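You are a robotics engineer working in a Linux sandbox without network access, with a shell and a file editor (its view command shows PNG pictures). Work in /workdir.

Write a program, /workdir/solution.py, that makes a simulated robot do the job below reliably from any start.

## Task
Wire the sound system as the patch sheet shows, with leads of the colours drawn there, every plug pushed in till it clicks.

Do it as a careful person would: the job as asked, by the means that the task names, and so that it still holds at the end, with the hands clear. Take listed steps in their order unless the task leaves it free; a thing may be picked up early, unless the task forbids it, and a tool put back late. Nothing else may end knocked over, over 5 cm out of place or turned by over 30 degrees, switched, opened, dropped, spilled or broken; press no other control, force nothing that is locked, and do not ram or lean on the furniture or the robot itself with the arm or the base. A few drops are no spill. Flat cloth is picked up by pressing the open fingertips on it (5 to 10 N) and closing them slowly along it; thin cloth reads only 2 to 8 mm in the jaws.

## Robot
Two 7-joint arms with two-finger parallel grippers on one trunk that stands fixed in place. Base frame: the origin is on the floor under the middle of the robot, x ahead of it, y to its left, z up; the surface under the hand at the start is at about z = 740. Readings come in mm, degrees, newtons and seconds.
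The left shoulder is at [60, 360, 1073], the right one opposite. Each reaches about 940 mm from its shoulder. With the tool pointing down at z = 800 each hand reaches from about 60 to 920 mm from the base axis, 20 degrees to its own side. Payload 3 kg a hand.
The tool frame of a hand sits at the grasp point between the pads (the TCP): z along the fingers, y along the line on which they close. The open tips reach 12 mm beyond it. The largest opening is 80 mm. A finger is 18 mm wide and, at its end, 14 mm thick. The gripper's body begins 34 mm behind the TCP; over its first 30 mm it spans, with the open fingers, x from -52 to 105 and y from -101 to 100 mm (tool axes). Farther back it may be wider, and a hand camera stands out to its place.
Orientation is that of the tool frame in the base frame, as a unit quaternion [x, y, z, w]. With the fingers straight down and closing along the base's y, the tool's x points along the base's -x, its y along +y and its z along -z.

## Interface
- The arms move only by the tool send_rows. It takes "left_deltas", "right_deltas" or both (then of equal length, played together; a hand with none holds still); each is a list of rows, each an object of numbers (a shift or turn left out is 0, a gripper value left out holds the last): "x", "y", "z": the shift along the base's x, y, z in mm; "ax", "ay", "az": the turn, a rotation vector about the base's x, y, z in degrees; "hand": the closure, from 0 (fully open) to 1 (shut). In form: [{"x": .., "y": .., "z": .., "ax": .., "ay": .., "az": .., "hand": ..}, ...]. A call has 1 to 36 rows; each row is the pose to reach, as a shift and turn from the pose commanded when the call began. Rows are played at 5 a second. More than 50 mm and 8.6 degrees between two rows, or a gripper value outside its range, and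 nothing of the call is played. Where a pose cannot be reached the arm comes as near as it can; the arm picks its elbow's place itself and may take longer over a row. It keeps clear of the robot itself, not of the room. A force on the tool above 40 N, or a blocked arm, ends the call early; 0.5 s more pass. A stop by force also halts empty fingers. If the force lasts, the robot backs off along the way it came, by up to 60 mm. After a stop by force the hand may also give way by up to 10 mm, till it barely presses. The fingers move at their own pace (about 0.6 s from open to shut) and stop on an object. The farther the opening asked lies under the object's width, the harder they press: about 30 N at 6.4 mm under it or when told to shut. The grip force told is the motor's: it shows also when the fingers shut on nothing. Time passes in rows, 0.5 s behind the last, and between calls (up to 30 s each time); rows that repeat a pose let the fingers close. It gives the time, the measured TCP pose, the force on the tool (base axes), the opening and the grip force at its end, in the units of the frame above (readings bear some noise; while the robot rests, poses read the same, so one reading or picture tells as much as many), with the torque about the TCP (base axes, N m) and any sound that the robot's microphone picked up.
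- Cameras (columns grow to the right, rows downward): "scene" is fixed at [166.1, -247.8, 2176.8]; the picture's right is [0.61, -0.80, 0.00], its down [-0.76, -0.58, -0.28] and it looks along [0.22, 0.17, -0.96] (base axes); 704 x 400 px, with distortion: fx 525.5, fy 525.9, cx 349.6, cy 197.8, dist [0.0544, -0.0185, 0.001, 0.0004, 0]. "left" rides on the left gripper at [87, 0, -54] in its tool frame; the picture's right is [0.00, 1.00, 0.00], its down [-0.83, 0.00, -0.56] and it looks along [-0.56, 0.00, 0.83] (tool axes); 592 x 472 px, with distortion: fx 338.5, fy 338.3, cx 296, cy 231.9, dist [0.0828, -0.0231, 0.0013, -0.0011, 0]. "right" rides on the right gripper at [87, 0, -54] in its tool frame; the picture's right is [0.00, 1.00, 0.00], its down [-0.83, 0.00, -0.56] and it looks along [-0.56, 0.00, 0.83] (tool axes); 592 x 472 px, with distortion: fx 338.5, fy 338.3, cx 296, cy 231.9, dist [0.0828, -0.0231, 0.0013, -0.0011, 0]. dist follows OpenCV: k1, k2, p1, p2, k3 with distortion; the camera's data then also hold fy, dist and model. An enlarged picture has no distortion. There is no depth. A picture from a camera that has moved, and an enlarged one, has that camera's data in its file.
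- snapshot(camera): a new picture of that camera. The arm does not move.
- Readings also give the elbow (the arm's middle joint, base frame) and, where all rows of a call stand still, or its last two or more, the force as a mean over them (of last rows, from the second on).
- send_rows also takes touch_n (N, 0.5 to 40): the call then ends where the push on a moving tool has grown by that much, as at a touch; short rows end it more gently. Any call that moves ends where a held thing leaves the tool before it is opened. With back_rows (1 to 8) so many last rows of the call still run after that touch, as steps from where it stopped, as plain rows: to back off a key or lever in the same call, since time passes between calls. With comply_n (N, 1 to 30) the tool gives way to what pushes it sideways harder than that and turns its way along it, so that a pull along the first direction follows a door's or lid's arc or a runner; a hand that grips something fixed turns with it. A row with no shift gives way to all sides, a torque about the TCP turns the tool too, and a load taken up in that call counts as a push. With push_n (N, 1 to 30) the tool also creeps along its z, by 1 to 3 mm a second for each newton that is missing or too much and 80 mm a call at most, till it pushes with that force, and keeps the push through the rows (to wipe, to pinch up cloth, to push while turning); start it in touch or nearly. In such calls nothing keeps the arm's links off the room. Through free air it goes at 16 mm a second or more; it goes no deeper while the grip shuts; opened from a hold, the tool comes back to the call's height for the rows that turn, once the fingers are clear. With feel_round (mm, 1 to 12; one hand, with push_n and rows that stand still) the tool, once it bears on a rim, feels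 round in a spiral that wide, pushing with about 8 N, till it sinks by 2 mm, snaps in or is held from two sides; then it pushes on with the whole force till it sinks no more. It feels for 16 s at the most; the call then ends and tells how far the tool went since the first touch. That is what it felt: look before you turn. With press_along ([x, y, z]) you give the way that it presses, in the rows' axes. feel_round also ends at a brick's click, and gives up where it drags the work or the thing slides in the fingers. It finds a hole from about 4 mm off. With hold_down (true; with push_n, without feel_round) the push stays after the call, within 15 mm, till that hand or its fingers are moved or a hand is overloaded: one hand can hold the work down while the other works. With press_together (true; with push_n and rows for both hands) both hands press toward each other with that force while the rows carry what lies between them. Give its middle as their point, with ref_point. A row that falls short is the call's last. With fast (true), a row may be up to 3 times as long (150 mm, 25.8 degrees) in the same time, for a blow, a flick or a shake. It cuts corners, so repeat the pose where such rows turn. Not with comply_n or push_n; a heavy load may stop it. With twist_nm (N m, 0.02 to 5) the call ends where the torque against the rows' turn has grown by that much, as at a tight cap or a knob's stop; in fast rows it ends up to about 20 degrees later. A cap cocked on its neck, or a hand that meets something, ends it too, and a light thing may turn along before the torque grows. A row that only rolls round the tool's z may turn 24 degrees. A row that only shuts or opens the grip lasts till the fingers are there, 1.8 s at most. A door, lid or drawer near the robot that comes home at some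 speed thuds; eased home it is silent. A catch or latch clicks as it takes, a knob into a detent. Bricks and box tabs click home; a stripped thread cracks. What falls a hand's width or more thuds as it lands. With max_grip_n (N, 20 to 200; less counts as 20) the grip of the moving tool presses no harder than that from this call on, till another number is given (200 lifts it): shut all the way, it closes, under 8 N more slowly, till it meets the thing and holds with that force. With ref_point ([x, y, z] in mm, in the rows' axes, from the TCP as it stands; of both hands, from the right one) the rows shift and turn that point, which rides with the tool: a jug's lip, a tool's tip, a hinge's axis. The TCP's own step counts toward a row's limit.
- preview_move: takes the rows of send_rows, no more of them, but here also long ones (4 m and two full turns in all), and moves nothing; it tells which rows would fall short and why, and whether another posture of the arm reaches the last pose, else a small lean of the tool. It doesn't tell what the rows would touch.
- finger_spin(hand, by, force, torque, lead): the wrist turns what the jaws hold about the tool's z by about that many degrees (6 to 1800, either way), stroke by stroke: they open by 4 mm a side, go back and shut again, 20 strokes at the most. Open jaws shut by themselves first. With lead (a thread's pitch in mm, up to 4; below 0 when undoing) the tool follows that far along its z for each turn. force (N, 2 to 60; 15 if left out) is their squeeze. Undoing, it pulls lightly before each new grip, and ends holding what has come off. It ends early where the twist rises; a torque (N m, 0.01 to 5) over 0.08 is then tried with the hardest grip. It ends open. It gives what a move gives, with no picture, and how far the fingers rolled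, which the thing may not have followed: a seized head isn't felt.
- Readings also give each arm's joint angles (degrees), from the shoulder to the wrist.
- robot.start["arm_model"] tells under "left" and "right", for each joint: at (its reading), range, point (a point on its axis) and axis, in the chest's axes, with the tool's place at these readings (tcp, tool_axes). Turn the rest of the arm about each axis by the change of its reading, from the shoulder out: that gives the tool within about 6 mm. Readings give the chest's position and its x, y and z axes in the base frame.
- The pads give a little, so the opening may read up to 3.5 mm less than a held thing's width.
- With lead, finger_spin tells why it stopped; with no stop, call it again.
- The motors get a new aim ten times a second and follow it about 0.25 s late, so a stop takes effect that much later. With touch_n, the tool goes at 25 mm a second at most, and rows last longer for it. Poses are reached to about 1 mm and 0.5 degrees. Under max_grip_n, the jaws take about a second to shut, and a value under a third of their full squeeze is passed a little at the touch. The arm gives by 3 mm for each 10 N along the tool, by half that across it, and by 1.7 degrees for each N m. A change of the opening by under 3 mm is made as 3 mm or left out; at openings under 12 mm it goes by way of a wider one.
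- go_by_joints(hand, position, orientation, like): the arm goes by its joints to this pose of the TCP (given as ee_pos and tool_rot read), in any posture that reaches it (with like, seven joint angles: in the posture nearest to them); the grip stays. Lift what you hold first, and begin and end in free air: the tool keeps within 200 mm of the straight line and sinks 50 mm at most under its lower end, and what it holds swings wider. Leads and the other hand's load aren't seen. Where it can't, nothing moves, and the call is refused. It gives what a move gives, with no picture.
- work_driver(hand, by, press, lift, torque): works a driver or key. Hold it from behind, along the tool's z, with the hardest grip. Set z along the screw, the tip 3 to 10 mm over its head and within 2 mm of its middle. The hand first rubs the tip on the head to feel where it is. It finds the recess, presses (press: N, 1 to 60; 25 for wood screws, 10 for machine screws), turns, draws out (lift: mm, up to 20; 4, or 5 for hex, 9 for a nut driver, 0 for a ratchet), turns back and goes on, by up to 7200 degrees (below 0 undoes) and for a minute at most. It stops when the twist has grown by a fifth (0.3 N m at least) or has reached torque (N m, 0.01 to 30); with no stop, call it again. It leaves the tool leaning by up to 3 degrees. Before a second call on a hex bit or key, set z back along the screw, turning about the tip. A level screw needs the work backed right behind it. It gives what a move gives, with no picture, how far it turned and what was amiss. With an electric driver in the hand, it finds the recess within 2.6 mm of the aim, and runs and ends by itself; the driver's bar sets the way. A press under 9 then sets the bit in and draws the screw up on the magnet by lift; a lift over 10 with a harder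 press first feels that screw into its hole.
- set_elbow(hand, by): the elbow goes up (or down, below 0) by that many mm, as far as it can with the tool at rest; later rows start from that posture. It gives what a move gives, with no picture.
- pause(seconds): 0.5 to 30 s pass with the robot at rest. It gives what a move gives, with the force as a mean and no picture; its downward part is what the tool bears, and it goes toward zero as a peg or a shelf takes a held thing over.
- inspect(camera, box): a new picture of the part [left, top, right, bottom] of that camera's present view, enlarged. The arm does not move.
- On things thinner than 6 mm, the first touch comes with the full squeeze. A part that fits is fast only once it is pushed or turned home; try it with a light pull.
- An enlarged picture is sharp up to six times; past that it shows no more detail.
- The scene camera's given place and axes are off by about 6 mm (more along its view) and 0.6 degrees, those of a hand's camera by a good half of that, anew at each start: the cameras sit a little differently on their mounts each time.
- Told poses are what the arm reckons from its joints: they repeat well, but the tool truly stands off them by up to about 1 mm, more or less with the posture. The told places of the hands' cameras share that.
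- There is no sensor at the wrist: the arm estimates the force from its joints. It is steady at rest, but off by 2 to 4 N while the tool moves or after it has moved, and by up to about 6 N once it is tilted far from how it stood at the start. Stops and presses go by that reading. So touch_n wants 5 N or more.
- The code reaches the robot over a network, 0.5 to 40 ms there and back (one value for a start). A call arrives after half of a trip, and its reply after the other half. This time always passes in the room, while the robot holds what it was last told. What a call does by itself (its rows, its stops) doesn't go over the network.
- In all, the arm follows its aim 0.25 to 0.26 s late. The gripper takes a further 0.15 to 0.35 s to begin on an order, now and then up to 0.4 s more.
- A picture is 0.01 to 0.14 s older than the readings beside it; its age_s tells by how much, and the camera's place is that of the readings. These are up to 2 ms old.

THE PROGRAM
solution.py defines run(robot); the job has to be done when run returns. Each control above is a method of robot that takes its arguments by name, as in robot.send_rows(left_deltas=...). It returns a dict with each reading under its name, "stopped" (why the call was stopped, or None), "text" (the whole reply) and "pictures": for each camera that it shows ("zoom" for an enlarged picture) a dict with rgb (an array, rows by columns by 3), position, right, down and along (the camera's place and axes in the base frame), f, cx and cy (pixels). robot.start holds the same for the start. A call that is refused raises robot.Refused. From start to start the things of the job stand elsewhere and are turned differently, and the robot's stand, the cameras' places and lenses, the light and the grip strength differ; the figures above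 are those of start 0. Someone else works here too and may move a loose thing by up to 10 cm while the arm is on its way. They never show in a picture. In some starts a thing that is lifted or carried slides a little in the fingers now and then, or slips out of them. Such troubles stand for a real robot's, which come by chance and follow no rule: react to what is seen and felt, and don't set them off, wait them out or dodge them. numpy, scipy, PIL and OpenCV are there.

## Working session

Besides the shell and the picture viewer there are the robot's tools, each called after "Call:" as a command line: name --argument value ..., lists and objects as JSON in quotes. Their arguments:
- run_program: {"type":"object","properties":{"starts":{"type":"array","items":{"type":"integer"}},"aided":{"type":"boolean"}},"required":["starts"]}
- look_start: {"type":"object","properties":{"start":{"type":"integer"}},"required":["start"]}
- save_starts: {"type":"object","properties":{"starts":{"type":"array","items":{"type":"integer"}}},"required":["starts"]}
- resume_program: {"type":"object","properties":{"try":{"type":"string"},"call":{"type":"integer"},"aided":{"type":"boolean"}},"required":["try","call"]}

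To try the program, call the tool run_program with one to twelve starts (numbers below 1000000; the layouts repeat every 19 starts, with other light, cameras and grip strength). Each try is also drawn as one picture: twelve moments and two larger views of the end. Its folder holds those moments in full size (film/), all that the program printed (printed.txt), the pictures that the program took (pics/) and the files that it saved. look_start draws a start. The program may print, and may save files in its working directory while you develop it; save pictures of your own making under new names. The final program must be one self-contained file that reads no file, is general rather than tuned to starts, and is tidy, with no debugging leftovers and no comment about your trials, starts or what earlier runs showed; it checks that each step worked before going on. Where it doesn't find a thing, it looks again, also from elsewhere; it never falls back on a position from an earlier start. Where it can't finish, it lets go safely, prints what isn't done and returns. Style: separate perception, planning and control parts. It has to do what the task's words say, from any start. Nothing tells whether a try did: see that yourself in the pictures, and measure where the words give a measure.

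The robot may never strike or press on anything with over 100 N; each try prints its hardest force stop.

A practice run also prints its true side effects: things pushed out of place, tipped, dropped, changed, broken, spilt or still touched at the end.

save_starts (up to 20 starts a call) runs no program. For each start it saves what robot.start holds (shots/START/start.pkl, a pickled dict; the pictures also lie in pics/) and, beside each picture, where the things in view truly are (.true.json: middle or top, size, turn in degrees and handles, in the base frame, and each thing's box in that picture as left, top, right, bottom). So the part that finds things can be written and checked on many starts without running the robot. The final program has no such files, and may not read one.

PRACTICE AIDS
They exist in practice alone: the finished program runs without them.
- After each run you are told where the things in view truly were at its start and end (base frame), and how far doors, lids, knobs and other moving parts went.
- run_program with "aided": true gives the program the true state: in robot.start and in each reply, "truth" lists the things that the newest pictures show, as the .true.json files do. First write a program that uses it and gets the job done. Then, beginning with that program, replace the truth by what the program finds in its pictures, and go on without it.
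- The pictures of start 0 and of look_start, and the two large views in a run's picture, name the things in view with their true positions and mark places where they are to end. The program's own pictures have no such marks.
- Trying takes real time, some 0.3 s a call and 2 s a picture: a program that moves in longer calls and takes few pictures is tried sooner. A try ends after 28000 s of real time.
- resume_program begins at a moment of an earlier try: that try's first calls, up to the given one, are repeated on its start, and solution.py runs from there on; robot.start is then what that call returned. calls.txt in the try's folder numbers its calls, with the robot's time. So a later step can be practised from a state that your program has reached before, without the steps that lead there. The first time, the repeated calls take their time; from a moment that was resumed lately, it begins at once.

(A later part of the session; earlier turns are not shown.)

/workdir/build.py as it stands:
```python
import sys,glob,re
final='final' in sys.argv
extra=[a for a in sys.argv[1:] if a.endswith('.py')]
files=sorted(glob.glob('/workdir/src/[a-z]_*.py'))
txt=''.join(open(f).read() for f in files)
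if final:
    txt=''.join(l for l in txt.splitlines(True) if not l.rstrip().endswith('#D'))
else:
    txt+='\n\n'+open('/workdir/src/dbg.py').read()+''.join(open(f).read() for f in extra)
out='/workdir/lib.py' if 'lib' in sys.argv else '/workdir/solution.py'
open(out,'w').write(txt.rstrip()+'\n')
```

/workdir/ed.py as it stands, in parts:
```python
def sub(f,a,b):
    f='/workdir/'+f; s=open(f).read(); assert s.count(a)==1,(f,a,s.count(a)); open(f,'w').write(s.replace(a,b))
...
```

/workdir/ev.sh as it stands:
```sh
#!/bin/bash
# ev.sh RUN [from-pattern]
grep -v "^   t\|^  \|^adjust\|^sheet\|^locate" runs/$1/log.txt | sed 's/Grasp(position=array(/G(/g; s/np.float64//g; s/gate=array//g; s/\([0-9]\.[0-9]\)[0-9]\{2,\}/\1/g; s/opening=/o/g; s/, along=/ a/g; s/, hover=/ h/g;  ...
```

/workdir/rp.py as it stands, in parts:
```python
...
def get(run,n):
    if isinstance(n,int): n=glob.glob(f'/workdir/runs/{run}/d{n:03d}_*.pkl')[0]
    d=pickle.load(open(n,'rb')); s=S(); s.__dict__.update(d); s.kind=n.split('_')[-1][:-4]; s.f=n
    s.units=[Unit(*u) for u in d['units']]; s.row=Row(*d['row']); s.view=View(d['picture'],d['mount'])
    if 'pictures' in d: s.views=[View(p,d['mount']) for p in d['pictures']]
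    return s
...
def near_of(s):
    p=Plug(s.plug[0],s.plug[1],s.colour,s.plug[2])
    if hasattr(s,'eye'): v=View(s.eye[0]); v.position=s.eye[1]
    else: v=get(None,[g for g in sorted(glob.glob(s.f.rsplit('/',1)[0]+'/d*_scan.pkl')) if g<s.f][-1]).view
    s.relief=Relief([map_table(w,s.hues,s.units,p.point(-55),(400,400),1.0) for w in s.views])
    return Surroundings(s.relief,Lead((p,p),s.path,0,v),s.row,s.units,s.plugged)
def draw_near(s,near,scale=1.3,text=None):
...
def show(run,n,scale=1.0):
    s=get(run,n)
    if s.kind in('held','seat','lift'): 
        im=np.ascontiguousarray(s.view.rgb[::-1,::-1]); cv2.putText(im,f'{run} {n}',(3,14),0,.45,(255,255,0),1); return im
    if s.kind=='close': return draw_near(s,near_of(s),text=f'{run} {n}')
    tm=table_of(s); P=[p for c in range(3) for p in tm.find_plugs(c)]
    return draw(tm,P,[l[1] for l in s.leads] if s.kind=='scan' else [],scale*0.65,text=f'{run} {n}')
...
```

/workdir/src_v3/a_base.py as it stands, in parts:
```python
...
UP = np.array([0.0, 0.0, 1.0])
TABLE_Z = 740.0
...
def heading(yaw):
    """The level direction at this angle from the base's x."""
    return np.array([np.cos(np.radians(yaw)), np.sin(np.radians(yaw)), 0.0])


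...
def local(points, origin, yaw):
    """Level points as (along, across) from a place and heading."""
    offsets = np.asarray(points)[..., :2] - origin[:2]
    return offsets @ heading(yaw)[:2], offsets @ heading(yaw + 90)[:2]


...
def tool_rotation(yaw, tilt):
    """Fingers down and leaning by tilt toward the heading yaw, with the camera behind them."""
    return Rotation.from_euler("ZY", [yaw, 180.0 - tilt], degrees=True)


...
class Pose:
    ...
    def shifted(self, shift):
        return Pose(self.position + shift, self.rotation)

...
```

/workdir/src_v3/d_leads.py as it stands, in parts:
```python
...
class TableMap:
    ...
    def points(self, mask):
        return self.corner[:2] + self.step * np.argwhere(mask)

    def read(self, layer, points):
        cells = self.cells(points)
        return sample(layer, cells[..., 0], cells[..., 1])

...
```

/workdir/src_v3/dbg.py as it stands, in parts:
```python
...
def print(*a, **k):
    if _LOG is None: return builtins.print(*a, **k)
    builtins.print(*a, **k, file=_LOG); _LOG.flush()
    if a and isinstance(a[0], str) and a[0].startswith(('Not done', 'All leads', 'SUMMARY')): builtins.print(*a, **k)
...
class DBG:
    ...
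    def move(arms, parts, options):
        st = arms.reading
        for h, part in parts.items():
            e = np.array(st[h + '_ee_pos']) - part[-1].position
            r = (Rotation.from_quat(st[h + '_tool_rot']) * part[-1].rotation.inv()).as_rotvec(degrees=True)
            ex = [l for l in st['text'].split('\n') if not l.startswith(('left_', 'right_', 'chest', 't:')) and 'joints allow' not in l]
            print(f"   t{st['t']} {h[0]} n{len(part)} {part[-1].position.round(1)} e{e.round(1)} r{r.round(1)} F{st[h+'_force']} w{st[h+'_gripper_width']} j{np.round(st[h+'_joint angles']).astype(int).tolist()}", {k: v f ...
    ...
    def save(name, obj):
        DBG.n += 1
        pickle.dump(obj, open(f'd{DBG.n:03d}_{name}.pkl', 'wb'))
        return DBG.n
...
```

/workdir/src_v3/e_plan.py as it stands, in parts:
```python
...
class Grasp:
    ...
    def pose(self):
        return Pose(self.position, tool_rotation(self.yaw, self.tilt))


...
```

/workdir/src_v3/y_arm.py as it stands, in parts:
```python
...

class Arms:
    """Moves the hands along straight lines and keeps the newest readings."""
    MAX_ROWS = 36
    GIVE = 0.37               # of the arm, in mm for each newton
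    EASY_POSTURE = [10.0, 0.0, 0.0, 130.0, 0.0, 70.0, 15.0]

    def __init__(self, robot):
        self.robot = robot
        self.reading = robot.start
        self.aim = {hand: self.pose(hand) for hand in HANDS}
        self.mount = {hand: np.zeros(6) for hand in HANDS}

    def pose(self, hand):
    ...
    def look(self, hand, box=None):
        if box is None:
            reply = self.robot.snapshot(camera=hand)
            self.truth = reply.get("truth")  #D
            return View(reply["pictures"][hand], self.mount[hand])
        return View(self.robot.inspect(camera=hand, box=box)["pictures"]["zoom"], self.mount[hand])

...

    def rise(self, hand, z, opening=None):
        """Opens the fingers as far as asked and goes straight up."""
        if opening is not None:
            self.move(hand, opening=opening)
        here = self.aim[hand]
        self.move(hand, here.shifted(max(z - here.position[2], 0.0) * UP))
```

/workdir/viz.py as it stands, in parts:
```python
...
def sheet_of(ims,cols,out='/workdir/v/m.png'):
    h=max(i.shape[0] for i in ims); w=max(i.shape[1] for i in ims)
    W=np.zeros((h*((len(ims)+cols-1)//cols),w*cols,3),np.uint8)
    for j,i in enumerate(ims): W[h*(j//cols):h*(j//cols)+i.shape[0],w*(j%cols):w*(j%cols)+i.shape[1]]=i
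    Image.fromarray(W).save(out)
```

```bash
cd /workdir && grep -n -A8 "^SCAN 10 " runs/013_start101/log.txt | cut -c1-200; ls runs/013_start101/film; python3 - <<'E'
from rp import *
ims=[]
for n in (7,9,10,11):
    s=get('013_start101',n); ims.append(np.ascontiguousarray(s.view.rgb[::-1,::-1]))
sheet_of(ims,2)
E
```

```text
98:SCAN 10 0 [(1, 1)] [(592, 76, 0, 1.0), (550, 290, 0, 1.25)] -> [([0, -1], 25.0, 328)] -27.1
99-   t148.6 r n4 [ 379.2   40.8 1069.1] e[-1.1  0.  -3.3] r[-0.8 -0.3  0.1] F[0.1, -1.5, -13.1] w79.8 j[26, 5, 20, 112, 15, 82, 41]  
100-SCAN 11 0 [(1, 1)] [(598, 88, 0, 1.0), (509, 6, 55, 1.11)] -> [([0, -1], 25.0, 12)] -23.3
101-   t150.7 r n1 [ 379.2   40.8 1069.1] e[-0.3 -0.5 -3.2] r[-0.9 -0.3  0.3] F[-0.7, -1.8, -11.8] w79.8 j[26, 5, 20, 112, 15, 82, 41]  
102-   t153.9 r n13 [ 460.1 -509.9 1073.1] e[-0.1 -0.3  0. ] r[-0.  -0.1  0.1] F[-1.3, -0.5, 0.7] w80.1 j[-3, -22, -17, 140, -7, 61, -15]  ['heard: pop']
103-   t155.9 l n7 [ 379.   260.8 1069.1] e[0.1 0.2 0.1] r[ 0.1 -0.4 -0.2] F[2.0, 0.5, 2.1] w79.5 j[6, -22, 8, 139, 8, 87, 10]  
104-SCAN 12 0 [(1, 1)] [(597, 64, 0, 1.0)] -> [([0, -1], 25.0, 12)] -10.0
105-   t159.1 l n10 [ 409.4 -109.2 1069.1] e[ 0.4 -0.4 -0.2] r[ 0.1 -0.4 -0.2] F[1.4, -0.9, 0.4] w79.5 j[24, 18, 27, 96, 11, 84, 48]  
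106-SCAN 13 0 [(1, 1)] [(593, 103, 0, 1.0), (317, -285, 86, 1.11)] -> [([0, -1], 25.0, 12)] -23.5
00_0s.png
01_49s.png
02_109s.png
03_159s.png
04_257s.png
05_407s.png
06_628s.png
07_823s.png
08_1018s.png
09_1198s.png
10_1479s.png
11_1801s.png
```

View /workdir/v/m.png

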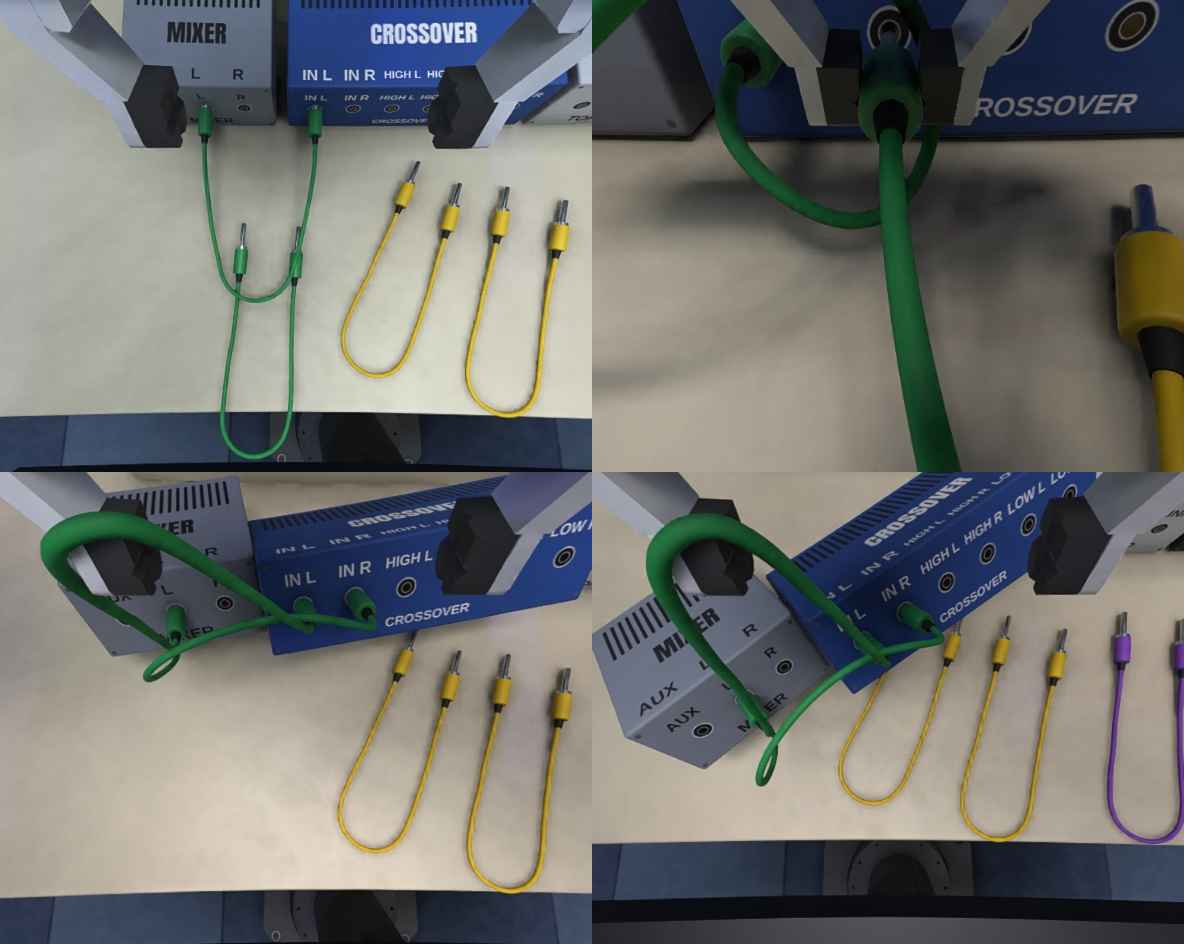

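```bash
cd /workdir && ./ev.sh 013_start98 170 | grep -v "^CLOSE\|^HELD\|^UNW" | tail -22; grep "^locate" runs/013_start98/log.txt | tail -8; grep -n "stopped" runs/013_start98/log.txt | grep -v "it sank" | cut -c1-330
```

```text
SCAN 33 2 [(1, 4)] [(594, 19, 0, 1.0), (504, -330, -24, 1.75), (514, -222, -42, 1.74), (476, -392, -23, 1.73)] -> [([2, 0], 4.9, 440), ([3, 1], 3.1, 420)] 20.0
STEP 2 (3, 1) right [ 514. -222.  746.] -42 0.67 stuck 0
GRASP 0 True [-0.3  0.2  0. ] -1 1.76 28 G([ 512.12, -220.19,  754.5 ] y-15.1 t12, o35 a-2 h0.0, ([0., 0., 0.]))
PUSH (3, 1) True True [ 8.1  0.4 -0.3] [ 0.01 -0.15  0.27]
SCAN 36 2 [] [(476, -391, -23, 1.72), (504, -330, -25, 1.49)] -> [([1, 0], 2.6, 420)] 20.0
STEP 2 (3, 2) right [ 476. -391.  746.] -23 0.62 stuck 0
GRASP 0 True [ 0. -0.  0.] -2 1.73 0 G([ 474.57, -390.32,  754.5 ] y-24.7 t12, o28 a-2 h0.0, ([0., 0., 0.]))
PUSH (3, 2) True True [17.3 -7.1  0.2] [-0.15 -1.15  0.38]
SCAN 39 2 [(3, 2)] [(575, -385, -3, 1.0), (538, -316, -1, 1.23)] -> [([1, 0], 11.1, 424)] 15.4
STEP 2 (1, 5) right [ 538. -316.  746.] -1 0.43 stuck 0
GRASP inf True [-0.7 -0.8  0. ] 1 1.48 None None
FETCH (G([ 478.38, -319.55,  755.  ] y4.0 t4.0, o14.0 a-61.0 h(12.5), ([-5.98, -0.43,  0.  ])), 'to', array([ 378., -360.,  757.]), 'lift', 11, 'cost', 25)
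SCAN 41 2 [(3, 2)] [(575, -386, -3, 1.0), (435, -286, 61, 1.79)] -> [([0, 1], 15.1, 416)] 20.0
STEP 2 (1, 5) right [ 435. -286.  746.] 61 0.72 stuck 1
GRASP 0 True [ 0.  -0.3  0. ] 0 1.72 0 G([ 433.65, -288.35,  754.5 ] y61.1 t12, o28 a-2 h0.0, ([0., 0., 0.]))
PUSH (1, 5) True True [1.5 0.5 0.1] [-0.15 -0.92  0.44]
SEATS {(0, 2): -0.5, (0, 1): -0.25, (1, 1): -1.5, (1, 0): -1.0, (1, 3): -1.0, (1, 2): -1.25, (1, 4): -1.5, (1, 5): -1.5, (2, 1): -0.5, (2, 0): 0.5, (3, 1): None, (3, 2): 
SEATS {(3, 1): None, (3, 2): None}
SEATS {(3, 1): None, (3, 2): None}
SEATS {(3, 1): None, (3, 2): None}
Not done: socket 2 of unit 4 may not have its plug home; socket 3 of unit 4 may not have its plug home
SUMMARY {'STEP': 14, 'SCAN': 17, 'FETCH': 2, 'MISSED': 0, 'PUSH': 12, 'snap': 12, 'RESEAT': 0} real 1385
locate (3, 1) [] [0. 0. 0.] -13.4
locate (3, 1) [] [0. 0. 0.] -13.4
locate (3, 1) [] [0. 0. 0.] -13.4
locate (3, 1) [] [0. 0. 0.] -13.4
locate (3, 2) [] [0. 0. 0.] -13.4
locate (3, 2) [] [0. 0. 0.] -13.4
locate (3, 2) [] [0. 0. 0.] -13.4
locate (3, 2) [] [0. 0. 0.] -13.4
128:   t196.5 l n4 [ 534.6 -169.6  793. ] e[38.1 -0.7 -0. ] r[-0.3  0.9 -0.3] F[-3.0, -0.1, 0.7] w14.4 j[39, 52, 10, 84, -25, 38, 63] {'push_n': 25.0, 'feel_round': 4.0} ['the left tool went since the first touch: [19.5, -0.5, 0.4]', 'heard: snap', 'stops so far: 1, the hardest at 40 N', 'stopped in row 4 (left hand): the force 
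```

```bash
cd /workdir && ./ev.sh 013_start102 170 | grep -v "^CLOSE\|^HELD\|^UNW\|^SCAN" | grep -v "^GRASP 0 True.*h0.0"; grep "^locate" runs/013_start102/log.txt | awk '{printf "%s; ", $0}'
```

```text
STEP 0 (1, 1) left [474. 107. 746.] 24 0.32 stuck 0
PUSH (1, 1) True True [ 2.6  1.5 -0.4] [-0.    0.75 -0.2 ]
STEP 0 (0, 2) left [488. 195. 746.] 31 0.41 stuck 0
PUSH (0, 2) True True [ 3.7 -0.1  0.5] [-0.    0.7   0.05]
STEP 0 (1, 0) left [436. 244. 746.] -19 0.72 stuck 0
PUSH (1, 0) True True [3.2 0.9 0.1] [-0.    1.14  0.12]
STEP 0 (0, 1) left [474. 311. 746.] 45 0.58 stuck 0
PUSH (0, 1) True True [1.4 0.6 0.1] [-0.    1.42  0.16]
STEP 1 (2, 0) right [ 504. -159.  746.] -2 0.39 stuck 0
PUSH (2, 0) True True [ 2.8  1.3 -0.1] [-0.    0.64 -0.05]
STEP 1 (1, 2) left [518. -83. 746.] 16 0.35 stuck 0
PUSH (1, 2) True True [ 2.  -0.2  0.3] [-0.    1.34  0.33]
STEP 1 (2, 1) right [502.  -4. 746.] -12 0.59 stuck 0
GRASP 0 True [-0.6  0.1  0. ] 2 1.74 0 G([499.15,  -3.83, 754.5 ] y-10.0 t12, o28 a-2 h18.0, ([0., 0., 0.]))
PUSH (2, 1) True True [2.3 0.7 0.2] [-0.    0.99  0.07]
STEP 1 (1, 3) right [470. 133. 746.] 69 0.45 stuck 0
GRASP 8 True [ 0.7 -3.3  0. ] 3 1.57 -28 G([469.71, 128.05, 754.5 ] y44.0 t12, o35 a-2 h18.0, ([ 8.93, 25.3 ,  0.  ]))
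PUSH (1, 3) True False [10.8 -0.2  0.3] [-0.    0.99  0.07]
SEATS {(1, 3): 1.75}
STEP 2 (1, 4) left [ 406. -238.  746.] 23 0.78 stuck 0
PUSH (1, 4) True True [ 2.5 -0.1 -0.2] [-0.    1.3   0.22]
STEP 2 (3, 1) right [ 451. -294.  746.] -61 0.78 stuck 0
PUSH (3, 1) True True [0.7 0.2 0. ] [-0.    1.07  0.09]
STEP 2 (3, 2) right [ 467. -446.  746.] 5 0.63 stuck 0
PUSH (3, 2) True True [ 3.7 -1.1  0.2] [-0.    0.5   0.19]
STEP 2 (1, 5) right [ 505. -344.  746.] 23 0.51 stuck 0
GRASP 2 True [1.7 0.1 0. ] 0 1.7 -7 G([ 504.94, -344.75,  754.5 ] y16.1 t12, o28 a-2 h18.0, ([11.52,  3.35,  0.  ]))
PUSH (1, 5) True True [3.2 0.1 0.1] [-0.    0.54  0.25]
SEATS {(0, 2): -1.5, (0, 1): -2.0, (1, 1): -2.0, (1, 0): -1.0, (1, 2): -1.5, (1, 3): 2.25, (1, 4): -1.5, (1, 5): -1.5, (2, 0): 0.25, (2, 1): 0.0, (3, 1): 0.0, (3, 2): -0.
All leads are wired.
SUMMARY {'STEP': 12, 'SCAN': 12, 'FETCH': 0, 'MISSED': 0, 'PUSH': 12, 'snap': 11, 'RESEAT': 0} real 1195
locate (1, 1) [0, 1, 2, 3, 4] [ 0.2 -0.1  0. ] 0.1; locate (0, 2) [0, 1, 2] [-0.3  0.   0. ] -0.0; locate (1, 0) [0, 2, 3] [0.4 0.3 0. ] 0.1; locate (0, 1) [0, 1] [ 0.7 -0.2  0. ] -0.0; locate (2, 0) [0, 1, 2] [0.5 0.5 0. ] 0.1; locate (1, 2) [2, 3, 4, 5] [-0.1 -0.1  0. ] 0.1; locate (2, 1) [1, 2] [ 0.3 -0.   0. ] 0.1; locate (1, 3) [3, 4, 5] [0.2 1.3 0. ] 0.1; locate (1, 4) [4, 5] [ 0.1 -1.4  0. ] 0.1; locate (3, 1) [0, 1, 2] [0.1 0.1 0. ] 0.1; locate (3, 2) [0, 2] [0.2 0.2 0. ] 0.1; locate (1, 5) [5] [0.4 0.8 0. ] 0.1; 
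```

```bash
cd /workdir && grep -B22 "^PUSH (1, 3)" runs/013_start102/log.txt | sed 's/ j\[[^]]*\]//' | cut -c1-330 | tail -17; python3 - <<'E'
from rp import *
import glob
fs=sorted(glob.glob('runs/013_start102/d0*'))
print([f.split('/')[-1] for f in fs[20:28]])
ims=[show('013_start102',23,1.0)]
for n in (24,25):
    s=get('013_start102',n); ims.append(np.ascontiguousarray(s.view.rgb[::-1,::-1]))
s=get('013_start102',22); ims.append(np.ascontiguousarray(s.view.rgb[::-1,::-1]))
sheet_of(ims,2)
E
```

```text
   t304.6 r n6 [540.6  -8.4 904.4] e[ 0.4 -0.3 -0.5] r[ 0.1  0.2 -0.1] F[-0.3, 0.4, 0.7] w79.9  
locate (1, 3) [3, 4, 5] [0.2 1.3 0. ] 0.1
   t306.9 r n7 [478.6 153.4 872. ] e[ 0.4  0.2 -0.1] r[-0. -0.  0.] F[-1.1, -1.5, -0.1] w0.0  
   t307.8 r n2 [478.6 153.4 821. ] e[0.6 0.1 0.2] r[-0. -0.  0.] F[-0.4, -2.5, 0.7] w0.0  
   t310.9 r n13 [478.6 153.4 771. ] e[ 0.6 -0.1  0. ] r[-0. -0.  0.] F[-1.0, -1.6, 1.2] w0.0 {'touch_n': 9.0} 
   t312.6 r n6 [469.7 128.1 771. ] e[ 0.9  0.  -0.2] r[-0. -0.  0.] F[0.3, -2.0, 2.5] w0.0 {'touch_n': 12.0} 
   t314.0 r n1 [469.7 128.1 771. ] e[ 0.4  0.  -0.5] r[0.1 0.  0.1] F[-0.3, -1.7, 0.8] w34.8  
   t315.7 r n6 [469.7 128.1 754.5] e[0.6 0.4 0.4] r[-0. -0.  0.] F[0.1, -1.4, 1.3] w35.1 {'touch_n': 9.0} 
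   t316.8 r n1 [469.7 128.1 754.5] e[ 0.8  0.4 -0.5] r[-0. -0.  0.] F[-0.2, -1.4, 0.6] w15.1  
   t318.7 r n7 [478.6 153.4 758. ] e[ 0.3  0.3 -0.3] r[-0. -0.  0.] F[-1.4, -2.3, 0.4] w15.1 {'touch_n': 12.0} 
   t321.2 r n10 [518.   -6.1 822. ] e[ 0.7  1.3 -0.3] r[-0.1 -0.  -0.4] F[0.8, 3.6, -0.2] w15.1  
   t322.5 r n4 [535.   -6.1 792.1] e[0.4 0.2 0.3] r[-0.4  0.2 -0. ] F[-0.1, 0.6, -0.7] w15.1  
   t327.7 r n4 [535.   -6.1 792.1] e[45.6 -0.3  0.5] r[-1.4  1.7 -0.2] F[-1.6, -0.2, -1.2] w14.9 {'push_n': 25.0, 'feel_round': 4.0} ['the right tool went since the first touch: [27.2, -0.6, 0.4]', 'stopped in row 4 (right hand): it sank and bears again, or is held from two sides; the commanded pose is now the measured one']
   t330.8 r n13 [580.6  -6.4 792.6] e[ 0.1  0.1 -0.1] r[-0.3  0.6 -0. ] F[-21.1, -5.4, 4.4] w14.9 {'push_n': 24.0} 
   t333.9 r n13 [588.5  -4.3 790.9] e[-7.8 -2.   1.6] r[ 0.   0.1 -0. ] F[-25.2, -6.5, 5.7] w14.9 {'push_n': 24.0} 
   t337.1 r n13 [590.   -3.9 790.4] e[-9.2 -2.3  2. ] r[-0.2 -0.1  0.1] F[-25.4, -6.1, 5.8] w14.9 {'push_n': 24.0} 
PUSH (1, 3) True False [10.8 -0.2  0.3] [-0.    0.99  0.07]
['d021_held.pkl', 'd022_scan.pkl', 'd023_close.pkl', 'd024_held.pkl', 'd025_seat.pkl', 'd026_scan.pkl', 'd027_close.pkl', 'd028_held.pkl']
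```

View /workdir/v/m.png

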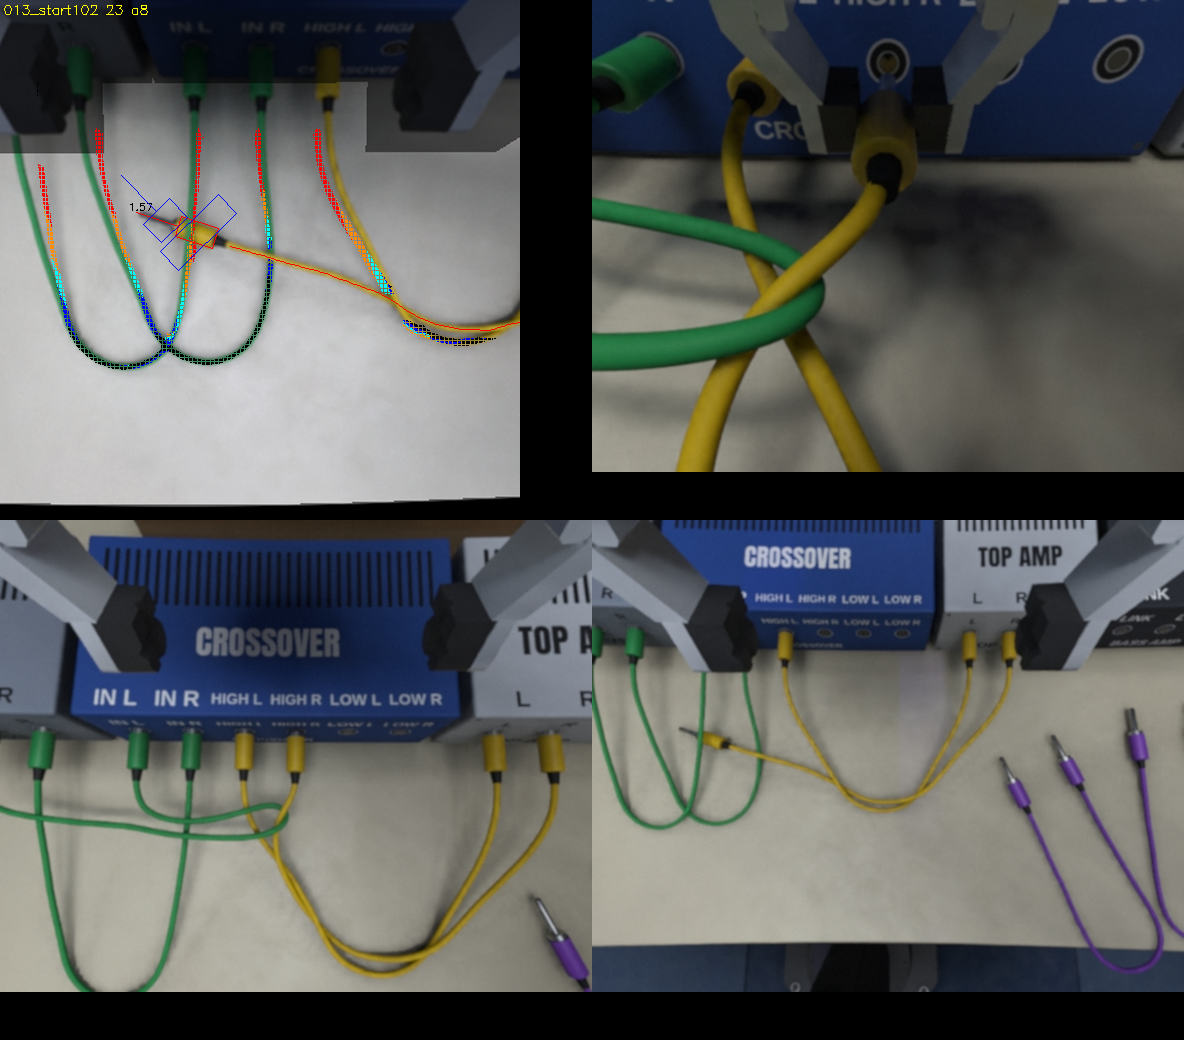

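```bash
cd /workdir && python3 - <<'E'
from rp import *
s=get('013_start101',8); near=near_of(s)
p=near.plug
a,c=local(near.points,p.position,p.yaw)
m=(near.along==-np.inf)
for lo in range(-50,60,10):
    k=m&(a>=lo)&(a<lo+10)&(abs(c)<25)
    if k.any(): print(lo,k.sum(),np.percentile(c[k],[10,50,90]).round(),np.percentile(near.points[k,2],[10,50,90]).round())
ims=[draw_near(s,near)]
import glob
for f in sorted(glob.glob('runs/013_start98/d*_end.pkl'))[-1:]+sorted(glob.glob('runs/013_start98/d*_seat.pkl'))[-1:]+['runs/013_start98/d036_scan.pkl']:
    t=get(None,f); ims.append(np.ascontiguousarray(t.view.rgb[::-1,::-1]))
sheet_of(ims,2)
E
grep "^locate" runs/013_start98/log.txt | head -12 | tail -4;  grep -A3 "^RESEAT" runs/012_start11/log.txt runs/013_start97/log.txt -h | sed 's/ j\[[^]]*\]//' | cut -c1-160; grep -h "^locate (2, 1)" runs/012_start11/log.txt;  ./ev.sh 013_start97 | grep "^RESEAT\|^FETCH" | cut -c1-100
```

```text
-50 16 [21. 23. 24.] [13. 15. 18.]
-40 83 [13. 17. 22.] [ 9. 13. 17.]
-30 67 [ 6.  9. 13.] [10. 15. 18.]
-20 2 [6. 8. 9.] [ 0.  6. 11.]
10 33 [-4. -2. -0.] [22. 22. 24.]
20 45 [-5. -3. -2.] [22. 23. 24.]
30 48 [-7. -5. -3.] [22. 25. 28.]
40 37 [-7. -6. -5.] [27. 29. 30.]
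50 40 [-9. -7. -6.] [30. 31. 31.]
locate (1, 4) [4, 5] [-0.1  0.2  0. ] -0.0
locate (3, 1) [0, 1, 2] [ 0.2 -0.4  0. ] -1.4
locate (3, 2) [0, 2] [3.2 0.5 0. ] -2.9
locate (1, 5) [5] [-0.2 -0.1  0. ] -0.0
RESEAT (2, 1) -0.5125338688700457 True False [ 0.5 -0.9  0.2]
   t398.4 r n10 [ 629.1 -169.2  793.1] e[ 0.2 -0.1  0. ] r[0.1 0.1 0.2] F[1.1, -0.1, 0.5] w14.6  ['heard: pop']
   t399.7 r n4 [ 614.3 -169.3  793.1] e[ 0.8  0.1 -0.1] r[0.1 0.1 0.2] F[1.0, 1.3, -0.5] w14.6  
   t400.6 r n1 [ 614.3 -169.3  822. ] e[-0.3 -0.4  0.5] r[0.1 0.2 0.1] F[-0.4, 0.2, -0.4] w14.6  
--
RESEAT (2, 1) 0.4096751305312243 True False [-0.4  0.1  0.9]
   t400.8 r n10 [629.7 -69.7 793.4] e[ 0.1 -0.8  1. ] r[ 0.3 -0.2  0.2] F[0.1, 1.3, 0.9] w14.8  ['heard: pop']
   t402.1 r n4 [614.8 -70.5 794.4] e[ 0.6 -0.5  0.8] r[ 0.3 -0.2  0.2] F[0.8, 0.0, -0.3] w14.8  
   t402.9 r n1 [614.8 -70.5 822. ] e[-0.3 -0.7  0.5] r[ 0.3 -0.2  0.2] F[0.0, 0.3, 0.0] w14.8  
locate (2, 1) [1, 2] [0.3 1.  0. ] -0.1
locate (2, 1) [1, 2] [ 0.  -0.1  0. ] -0.1
FETCH None
FETCH None
FETCH None
FETCH None
FETCH None
FETCH None
RESEAT (2, 1) 0.4 True False [-0.4  0.1  0.9]
FETCH (G([549.37, -34.37, 756.  ] y-42.4 t4.0, o14.0 a-45.0 h0.0, ([0., 0., 0.])), 'to', array([449.
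```

View /workdir/v/m.png

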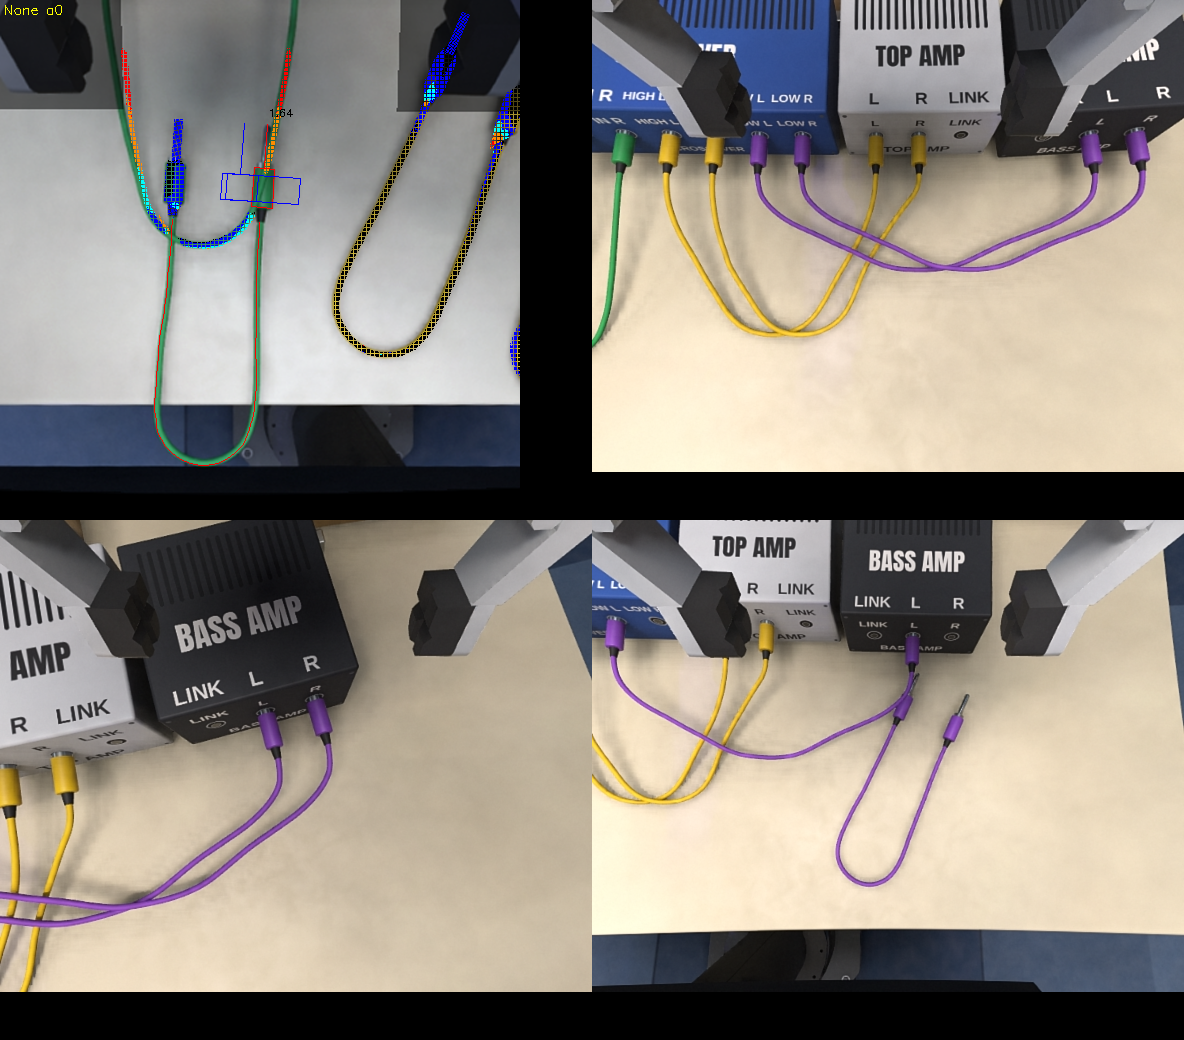

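```bash
cd /workdir && grep -n "14[0-3]\.[0-9]" runs/013_start101/calls.txt | head -6 | cut -c1-120; cat > t_exp.py <<'E'


def run(robot):
    arms = Arms(robot); hand = 'right'
    from PIL import Image
    def shot(n):
        v = arms.look(hand); Image.fromarray(v.rgb[::-1, ::-1]).save(f'x{n}.png')
    arms.move(hand, arms.pose(hand), opening=25.0)
    shot(0)
    axis = arms.aim[hand].rotation.apply(UP)
    for k in range(5):
        ok = arms.move(hand, arms.aim[hand].shifted(-45 * axis), stride=5.0, touch_n=7.0)
        builtins.print(k, ok, arms.reading['t'], arms.pose(hand).position, arms.reading[hand + '_force'], arms.reading[hand + '_torque'], arms.reading['stopped'])
        shot(k + 1)
        if not ok: break
E
python3 build.py t_exp.py
```

```text
91:91 140.6 s send_rows
92:92 141.8 s send_rows
93:93 142.5 s send_rows
94:94 143.6 s send_rows
809:809 1142.4 s send_rows
```

Call:
resume_program --try "013_start101" --call 91

```text
start 101: the program ran to its end; ended at 154 s after 12 calls; force stops 0; side effects: none; picture: runs/014_start101/film.png
truly, at the start (base frame, mm): jack lead middle [284.0, 192.0, 743.0]; jack plug middle [424.0, 217.0, 748.0], turned -94.0 degrees; jack plug middle [420.0, 149.0, 748.0], turned -94.0 degrees; jack lead middle [393.0, 94.0, 743.0]; jack plug middle [529.0, 135.0, 748.0], turned -84.0 degrees; jack plug middle [533.0, 74.0, 748.0], turned -85.0 degrees; jack lead middle [365.0, 30.0, 745.0]; jack plug middle [511.0, 7.0, 748.0], turned -105.0 degrees; jack plug middle [477.0, -44.0, 748.0], turned -108.0 degrees; jack lead middle [329.0, -99.0, 743.0]; jack plug middle [472.0, -101.0, 748.0], turned -105.0 degrees; jack plug middle [454.0, -167.0, 748.0], turned -105.0 degrees; jack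 lead middle [332.0, -258.0, 743.0]; jack plug middle [474.0, -242.0, 748.0], turned -98.0 degrees; jack plug middle [464.0, -310.0, 748.0], turned -98.0 degrees; jack lead middle [363.0, -379.0, 743.0]
truly, at the end (base frame, mm): jack lead middle [412.0, 93.0, 755.0]; jack plug middle [448.0, 245.0, 748.0], turned -36.0 degrees; jack plug middle [584.0, 83.0, 787.0], turned -90.0 degrees; jack lead middle [471.0, 147.0, 777.0]; jack plug middle [584.0, 257.0, 786.0], turned -90.0 degrees; jack plug middle [584.0, 128.0, 786.0], turned -90.0 degrees; jack lead middle [365.0, 36.0, 743.0]; jack plug middle [508.0, 9.0, 748.0], turned -114.0 degrees; jack plug middle [477.0, -43.0, 748.0], turned -108.0 degrees; jack lead middle [329.0, -99.0, 743.0]; jack plug middle [472.0, -101.0, 748.0], turned -105.0 degrees; jack plug middle [474.0, -242.0, 748.0], turned -98.0 degrees; jack plug middle [464.0, -310.0, 748.0], turned -98.0 degrees; jack lead middle [363.0, -379.0, 743.0]; jack plug middle [505.0, -369.0, 748.0], turned -100.0 degrees; jack plug middle [493.0, -436.0, 748.0], turned -100.0 degrees
0 True 144.3 [564.7  83.9 836.3] [-2.2, -0.3, -1.5] [0.23, -0.08, 0.09] None
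1 True 146.9 [557.7  84.  881.1] [-0.3, -0.3, 0.0] [-0.01, -0.13, -0.04] None
2 True 149.4 [550.6  84.4 925.8] [-1.0, -0.8, 0.3] [0.13, -0.2, 0.15] None
3 True 151.9 [542.7  84.5 969.5] [-1.3, -0.9, -0.2] [0.02, -0.18, 0.12] None
4 True 154.4 [ 536.1   84.9 1014.1] [-1.0, -1.4, 0.0] [0.13, -0.14, 0.1] None
```

```bash
cd /workdir && python3 - <<'E'
from PIL import Image
m=Image.new('RGB',(3*400,2*319))
for k in range(6): m.paste(Image.open(f'runs/014_start101/x{k}.png').resize((400,319)),(400*(k%3),319*(k//3)))
m.save('v/m.png')
E
```

```text
(no output)
```

View /workdir/v/m.png

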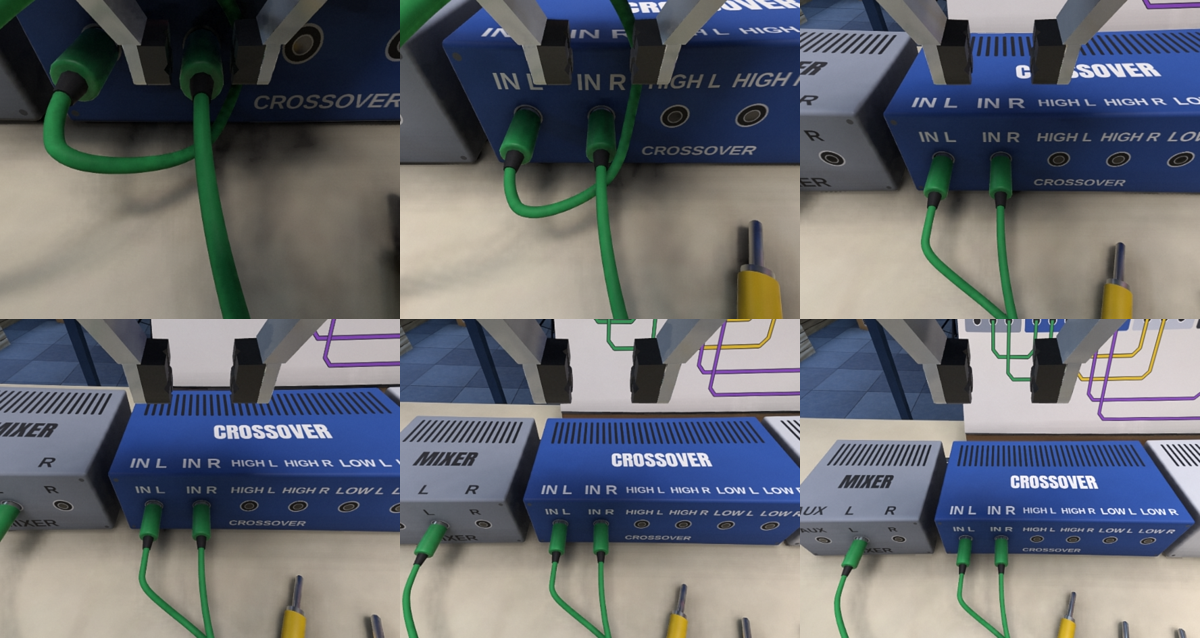

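```bash
cd /workdir && grep "^locate\|^SEATS\|   seat" runs/013_start98/log.txt | sed -n '13,40p' | cut -c1-120; grep -h "^MISSED" runs/013_*/log.txt | head -5; grep -h -B4 -A3 "^MISSED" runs/013_start105/log.txt | cut -c1-150
```

```text
   seat 2 [-0.5  0. ] 1.5
   seat 1 [0. 1.] 1.5
   seat 1 [-2.  0.] 1.52
   seat 0 [-1.5  1. ] 1.52
   seat 3 [-1.5  0. ] 1.53
   seat 2 [-1.5  0. ] 1.53
   seat 4 [-1.5 -1. ] 1.53
   seat 5 [-1.5 -1. ] 1.53
   seat 1 [-0.5  1. ] 1.47
   seat 0 [0.5 1. ] 1.44
   seat 1 [-8. -4.] 0.44
   seat 2 [-8. -4.] 0.13
SEATS {(0, 2): -0.5, (0, 1): -0.25, (1, 1): -1.5, (1, 0): -1.0, (1, 3): -1.0, (1, 2): -1.25, (1, 4): -1.5, (1, 5): -1.5,
locate (3, 1) [0] [-0.2 -4.3  0. ] -13.4
locate (3, 1) [] [0. 0. 0.] -13.4
locate (3, 1) [] [0. 0. 0.] -13.4
locate (3, 1) [] [0. 0. 0.] -13.4
locate (3, 2) [] [0. 0. 0.] -13.4
locate (3, 2) [] [0. 0. 0.] -13.4
locate (3, 2) [] [0. 0. 0.] -13.4
locate (3, 2) [] [0. 0. 0.] -13.4
   seat 1 [-8. -4.] 0.42
   seat 2 [26. -4.] 0.18
SEATS {(3, 1): None, (3, 2): None}
locate (3, 1) [] [0. 0. 0.] -13.4
locate (3, 1) [] [0. 0. 0.] -13.4
locate (3, 1) [] [0. 0. 0.] -13.4
locate (3, 1) [] [0. 0. 0.] -13.4
MISSED 14.1 [-0.4 -0.4 41.9]
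MISSED 0.0 [-0.  -0.6  0.4]
MISSED 0.0 [ 0.4 -0.3  0.4]
MISSED 27.9 [ 0.3  1.7 51. ]
MISSED 0.0 [ 8.   4.3 54.3]
   t268.3 l n13 [452.6  29.5 771. ] e[-0.1  0.1 -0.6] r[-0.   0.2 -0.1] F[-0.6, 0.3, 0.5] w0.0 j[39, 28, -2, 138, -25, 2, 36] {'touch_n': 9.0} 
   t269.2 l n2 [455.3  21.5 771. ] e[-0.6  0.  -0.7] r[ 0.1  0.2 -0.1] F[-1.9, 1.9, -0.1] w0.0 j[39, 29, -2, 137, -25, 3, 36] {'touch_n': 12.0} 
   t270.3 l n1 [455.3  21.5 771. ] e[-0.6  0.1  0.3] r[ 0.   0.1 -0.1] F[-1.5, 2.0, -0.6] w27.9 j[39, 29, -2, 137, -25, 3, 36]  
   t272.1 l n6 [455.3  21.5 754.5] e[ 0.2 -0.5  3.5] r[-0.   0.2 -0.1] F[0.0, 2.0, 1.9] w27.9 j[40, 31, -3, 136, -25, 2, 36] {'touch_n': 9.0} ["stoppe
MISSED 27.9 [ 0.2 -0.5  3.5]
   t272.8 l n1 [455.5  21.  758. ] e[-0.1  0.   0. ] r[0. 0. 0.] F[0.2, 1.8, 2.0] w27.9 j[40, 31, -3, 136, -25, 2, 36]  
   t273.9 l n3 [455.5  21.  872. ] e[-0.9  0.9 -0.9] r[ 0.1 -0.1  0. ] F[0.4, -0.2, -0.3] w27.9 j[30, 12, 9, 141, -16, 16, 27]  
   t275.9 l n7 [ 430.5   50.5 1069.1] e[-0.7  0.2 -0.3] r[ 0.  -0.   0.1] F[0.0, -1.0, 0.6] w80.1 j[22, 1, 12, 115, 14, 84, 31]  
```

```bash
cd /workdir && cat > e1.py <<'E'
from ed import *
sub('src/y_arm.py','''    def rise(self, hand, z, opening=None):
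        """Opens the fingers as far as asked and goes straight up."""
        if opening is not None:
            self.move(hand, opening=opening)
        here = self.aim[hand]
        self.move(hand, here.shifted(max(z - here.position[2], 0.0) * UP))
''','''    def rise(self, hand, z):
        self.move(hand, self.aim[hand].shifted(max(z - self.aim[hand].position[2], 0.0) * UP))

    def withdraw(self, hand, opening, way):
        """Opens the fingers a little and draws them out slowly, up and against way, so that any cord slides off."""
        self.move(hand, self.pose(hand), opening=opening)
        for aside in (40.0, -80.0, 110.0, -140.0, 70.0):
            rest = max(self.OUT_OF_CORDS - self.aim[hand].position[2], 0.0)
            if self.move(hand, self.aim[hand].shifted(rest * (UP - 0.2 * way)), stride=10.0, touch_n=7.0):
                return
            print('SNAG', self.pose(hand).position, self.reading[hand + "_force"])  #D
            self.move(hand, self.aim[hand].shifted(aside * np.cross(UP, way) - 10 * UP), stride=10.0, touch_n=7.0)
        raise Snagged(f"a cord hangs on the {hand} hand")
''')
sub('src/y_arm.py','''class Arms:
''','''class Snagged(Exception):
    """A hand can't be moved without towing something."""


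class Arms:
''')
sub('src/y_arm.py','''    EASY_POSTURE''','''    OUT_OF_CORDS = TABLE_Z + 255.0      # no cord that is plugged at both ends reaches the fingers here
    EASY_POSTURE''')
E
cat ed.py; python3 e1.py; cat > t_exp.py <<'E'


def run(robot):
    arms = Arms(robot); hand = 'right'
    from PIL import Image
    def shot(n):
        v = arms.look(hand); Image.fromarray(v.rgb[::-1, ::-1]).save(f'x{n}.png')
    shot(0)
    arms.move(hand, opening=80.0); shot(1)
    here = arms.aim[hand]
    arms.move(hand, Pose(here.position + [-70, 20, 40], tool_rotation(0, -10))); shot(2)
    try:
        arms.withdraw(hand, 80.0, heading(0))
    except Snagged as e:
        builtins.print(e)
    shot(3)
    builtins.print(open('log.txt').read())
E
python3 build.py t_exp.py
```

```text
def sub(f,a,b):
    f='/workdir/'+f; s=open(f).read(); assert s.count(a)==1,(f,a,s.count(a)); open(f,'w').write(s.replace(a,b))
def between(f,a,b,new):
    f='/workdir/'+f; s=open(f).read(); assert s.count(a)==1,(a,s.count(a)); i=s.index(a); j=s.index(b,i) if b else len(s); open(f,'w').write(s[:i]+new+s[j:])
```

Call:
resume_program --try "013_start101" --call 94

```text
start 101: the program ran to its end; ended at 151 s after 8 calls; force stops 0; side effects: none; picture: runs/015_start101/film.png
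truly, at the start (base frame, mm): jack lead middle [284.0, 192.0, 743.0]; jack plug middle [424.0, 217.0, 748.0], turned -94.0 degrees; jack plug middle [420.0, 149.0, 748.0], turned -94.0 degrees; jack lead middle [393.0, 94.0, 743.0]; jack plug middle [529.0, 135.0, 748.0], turned -84.0 degrees; jack plug middle [533.0, 74.0, 748.0], turned -85.0 degrees; jack lead middle [365.0, 30.0, 745.0]; jack plug middle [511.0, 7.0, 748.0], turned -105.0 degrees; jack plug middle [477.0, -44.0, 748.0], turned -108.0 degrees; jack lead middle [329.0, -99.0, 743.0]; jack plug middle [472.0, -101.0, 748.0], turned -105.0 degrees; jack plug middle [454.0, -167.0, 748.0], turned -105.0 degrees; jack lead middle [332.0, -258.0, 743.0]; jack plug middle [474.0, -242.0, 748.0], turned -98.0 degrees; jack plug middle [464.0, -310.0, 748.0], turned -98.0 degrees; jack lead middle [363.0, -379.0, 743.0]
truly, at the end (base frame, mm): jack lead middle [413.0, 93.0, 755.0]; jack plug middle [448.0, 245.0, 748.0], turned -36.0 degrees; jack plug middle [584.0, 83.0, 787.0], turned -91.0 degrees; jack lead middle [471.0, 147.0, 779.0]; jack plug middle [584.0, 257.0, 786.0], turned -90.0 degrees; jack plug middle [584.0, 128.0, 786.0], turned -90.0 degrees; jack lead middle [365.0, 36.0, 743.0]; jack plug middle [508.0, 9.0, 748.0], turned -114.0 degrees; jack plug middle [477.0, -43.0, 748.0], turned -108.0 degrees; jack lead middle [329.0, -99.0, 743.0]; jack plug middle [472.0, -101.0, 748.0], turned -105.0 degrees; jack plug middle [474.0, -242.0, 748.0], turned -98.0 degrees; jack plug middle [464.0, -310.0, 748.0], turned -98.0 degrees; jack lead middle [363.0, -379.0, 743.0]; jack plug middle [505.0, -369.0, 748.0], turned -100.0 degrees; jack plug middle [493.0, -436.0, 748.0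], turned -100.0 degrees
   t144.9 r n1 [567.1  83.6 871.1] e[ 0.1 -0.1  0.2] r[-0.1 -0.1 -0. ] F[-0.9, -0.2, -0.1] w80.1 j[37, 33, 6, 105, -18, 36, 56]  
   t146.3 r n3 [497.1 103.6 911.1] e[-0.3  0.5  0.5] r[-0.1 -0.2  0.4] F[-0.1, -0.4, 0.1] w80.1 j[31, 30, 16, 100, -1, 58, 46]  
   t147.2 r n1 [496.8 104.1 911.6] e[ 0.3 -0.2  0. ] r[-0.   0.2 -0.1] F[0.3, -0.6, -0.6] w80.1 j[31, 30, 16, 100, -1, 58, 46]  
   t151.2 r n9 [480.1 104.1 995. ] e[0.4 0.4 0.6] r[-0.   0.1 -0.1] F[-0.5, -0.5, -0.1] w80.1 j[31, 22, 17, 100, 1, 66, 47] {'touch_n': 7.0}
```

```bash
cd /workdir && python3 - <<'E'
from PIL import Image
m=Image.new('RGB',(4*300,239))
for k in range(4): m.paste(Image.open(f'runs/015_start101/x{k}.png').resize((300,239)),(300*k,0))
m.save('v/m.png')
E
```

```text
(no output)
```

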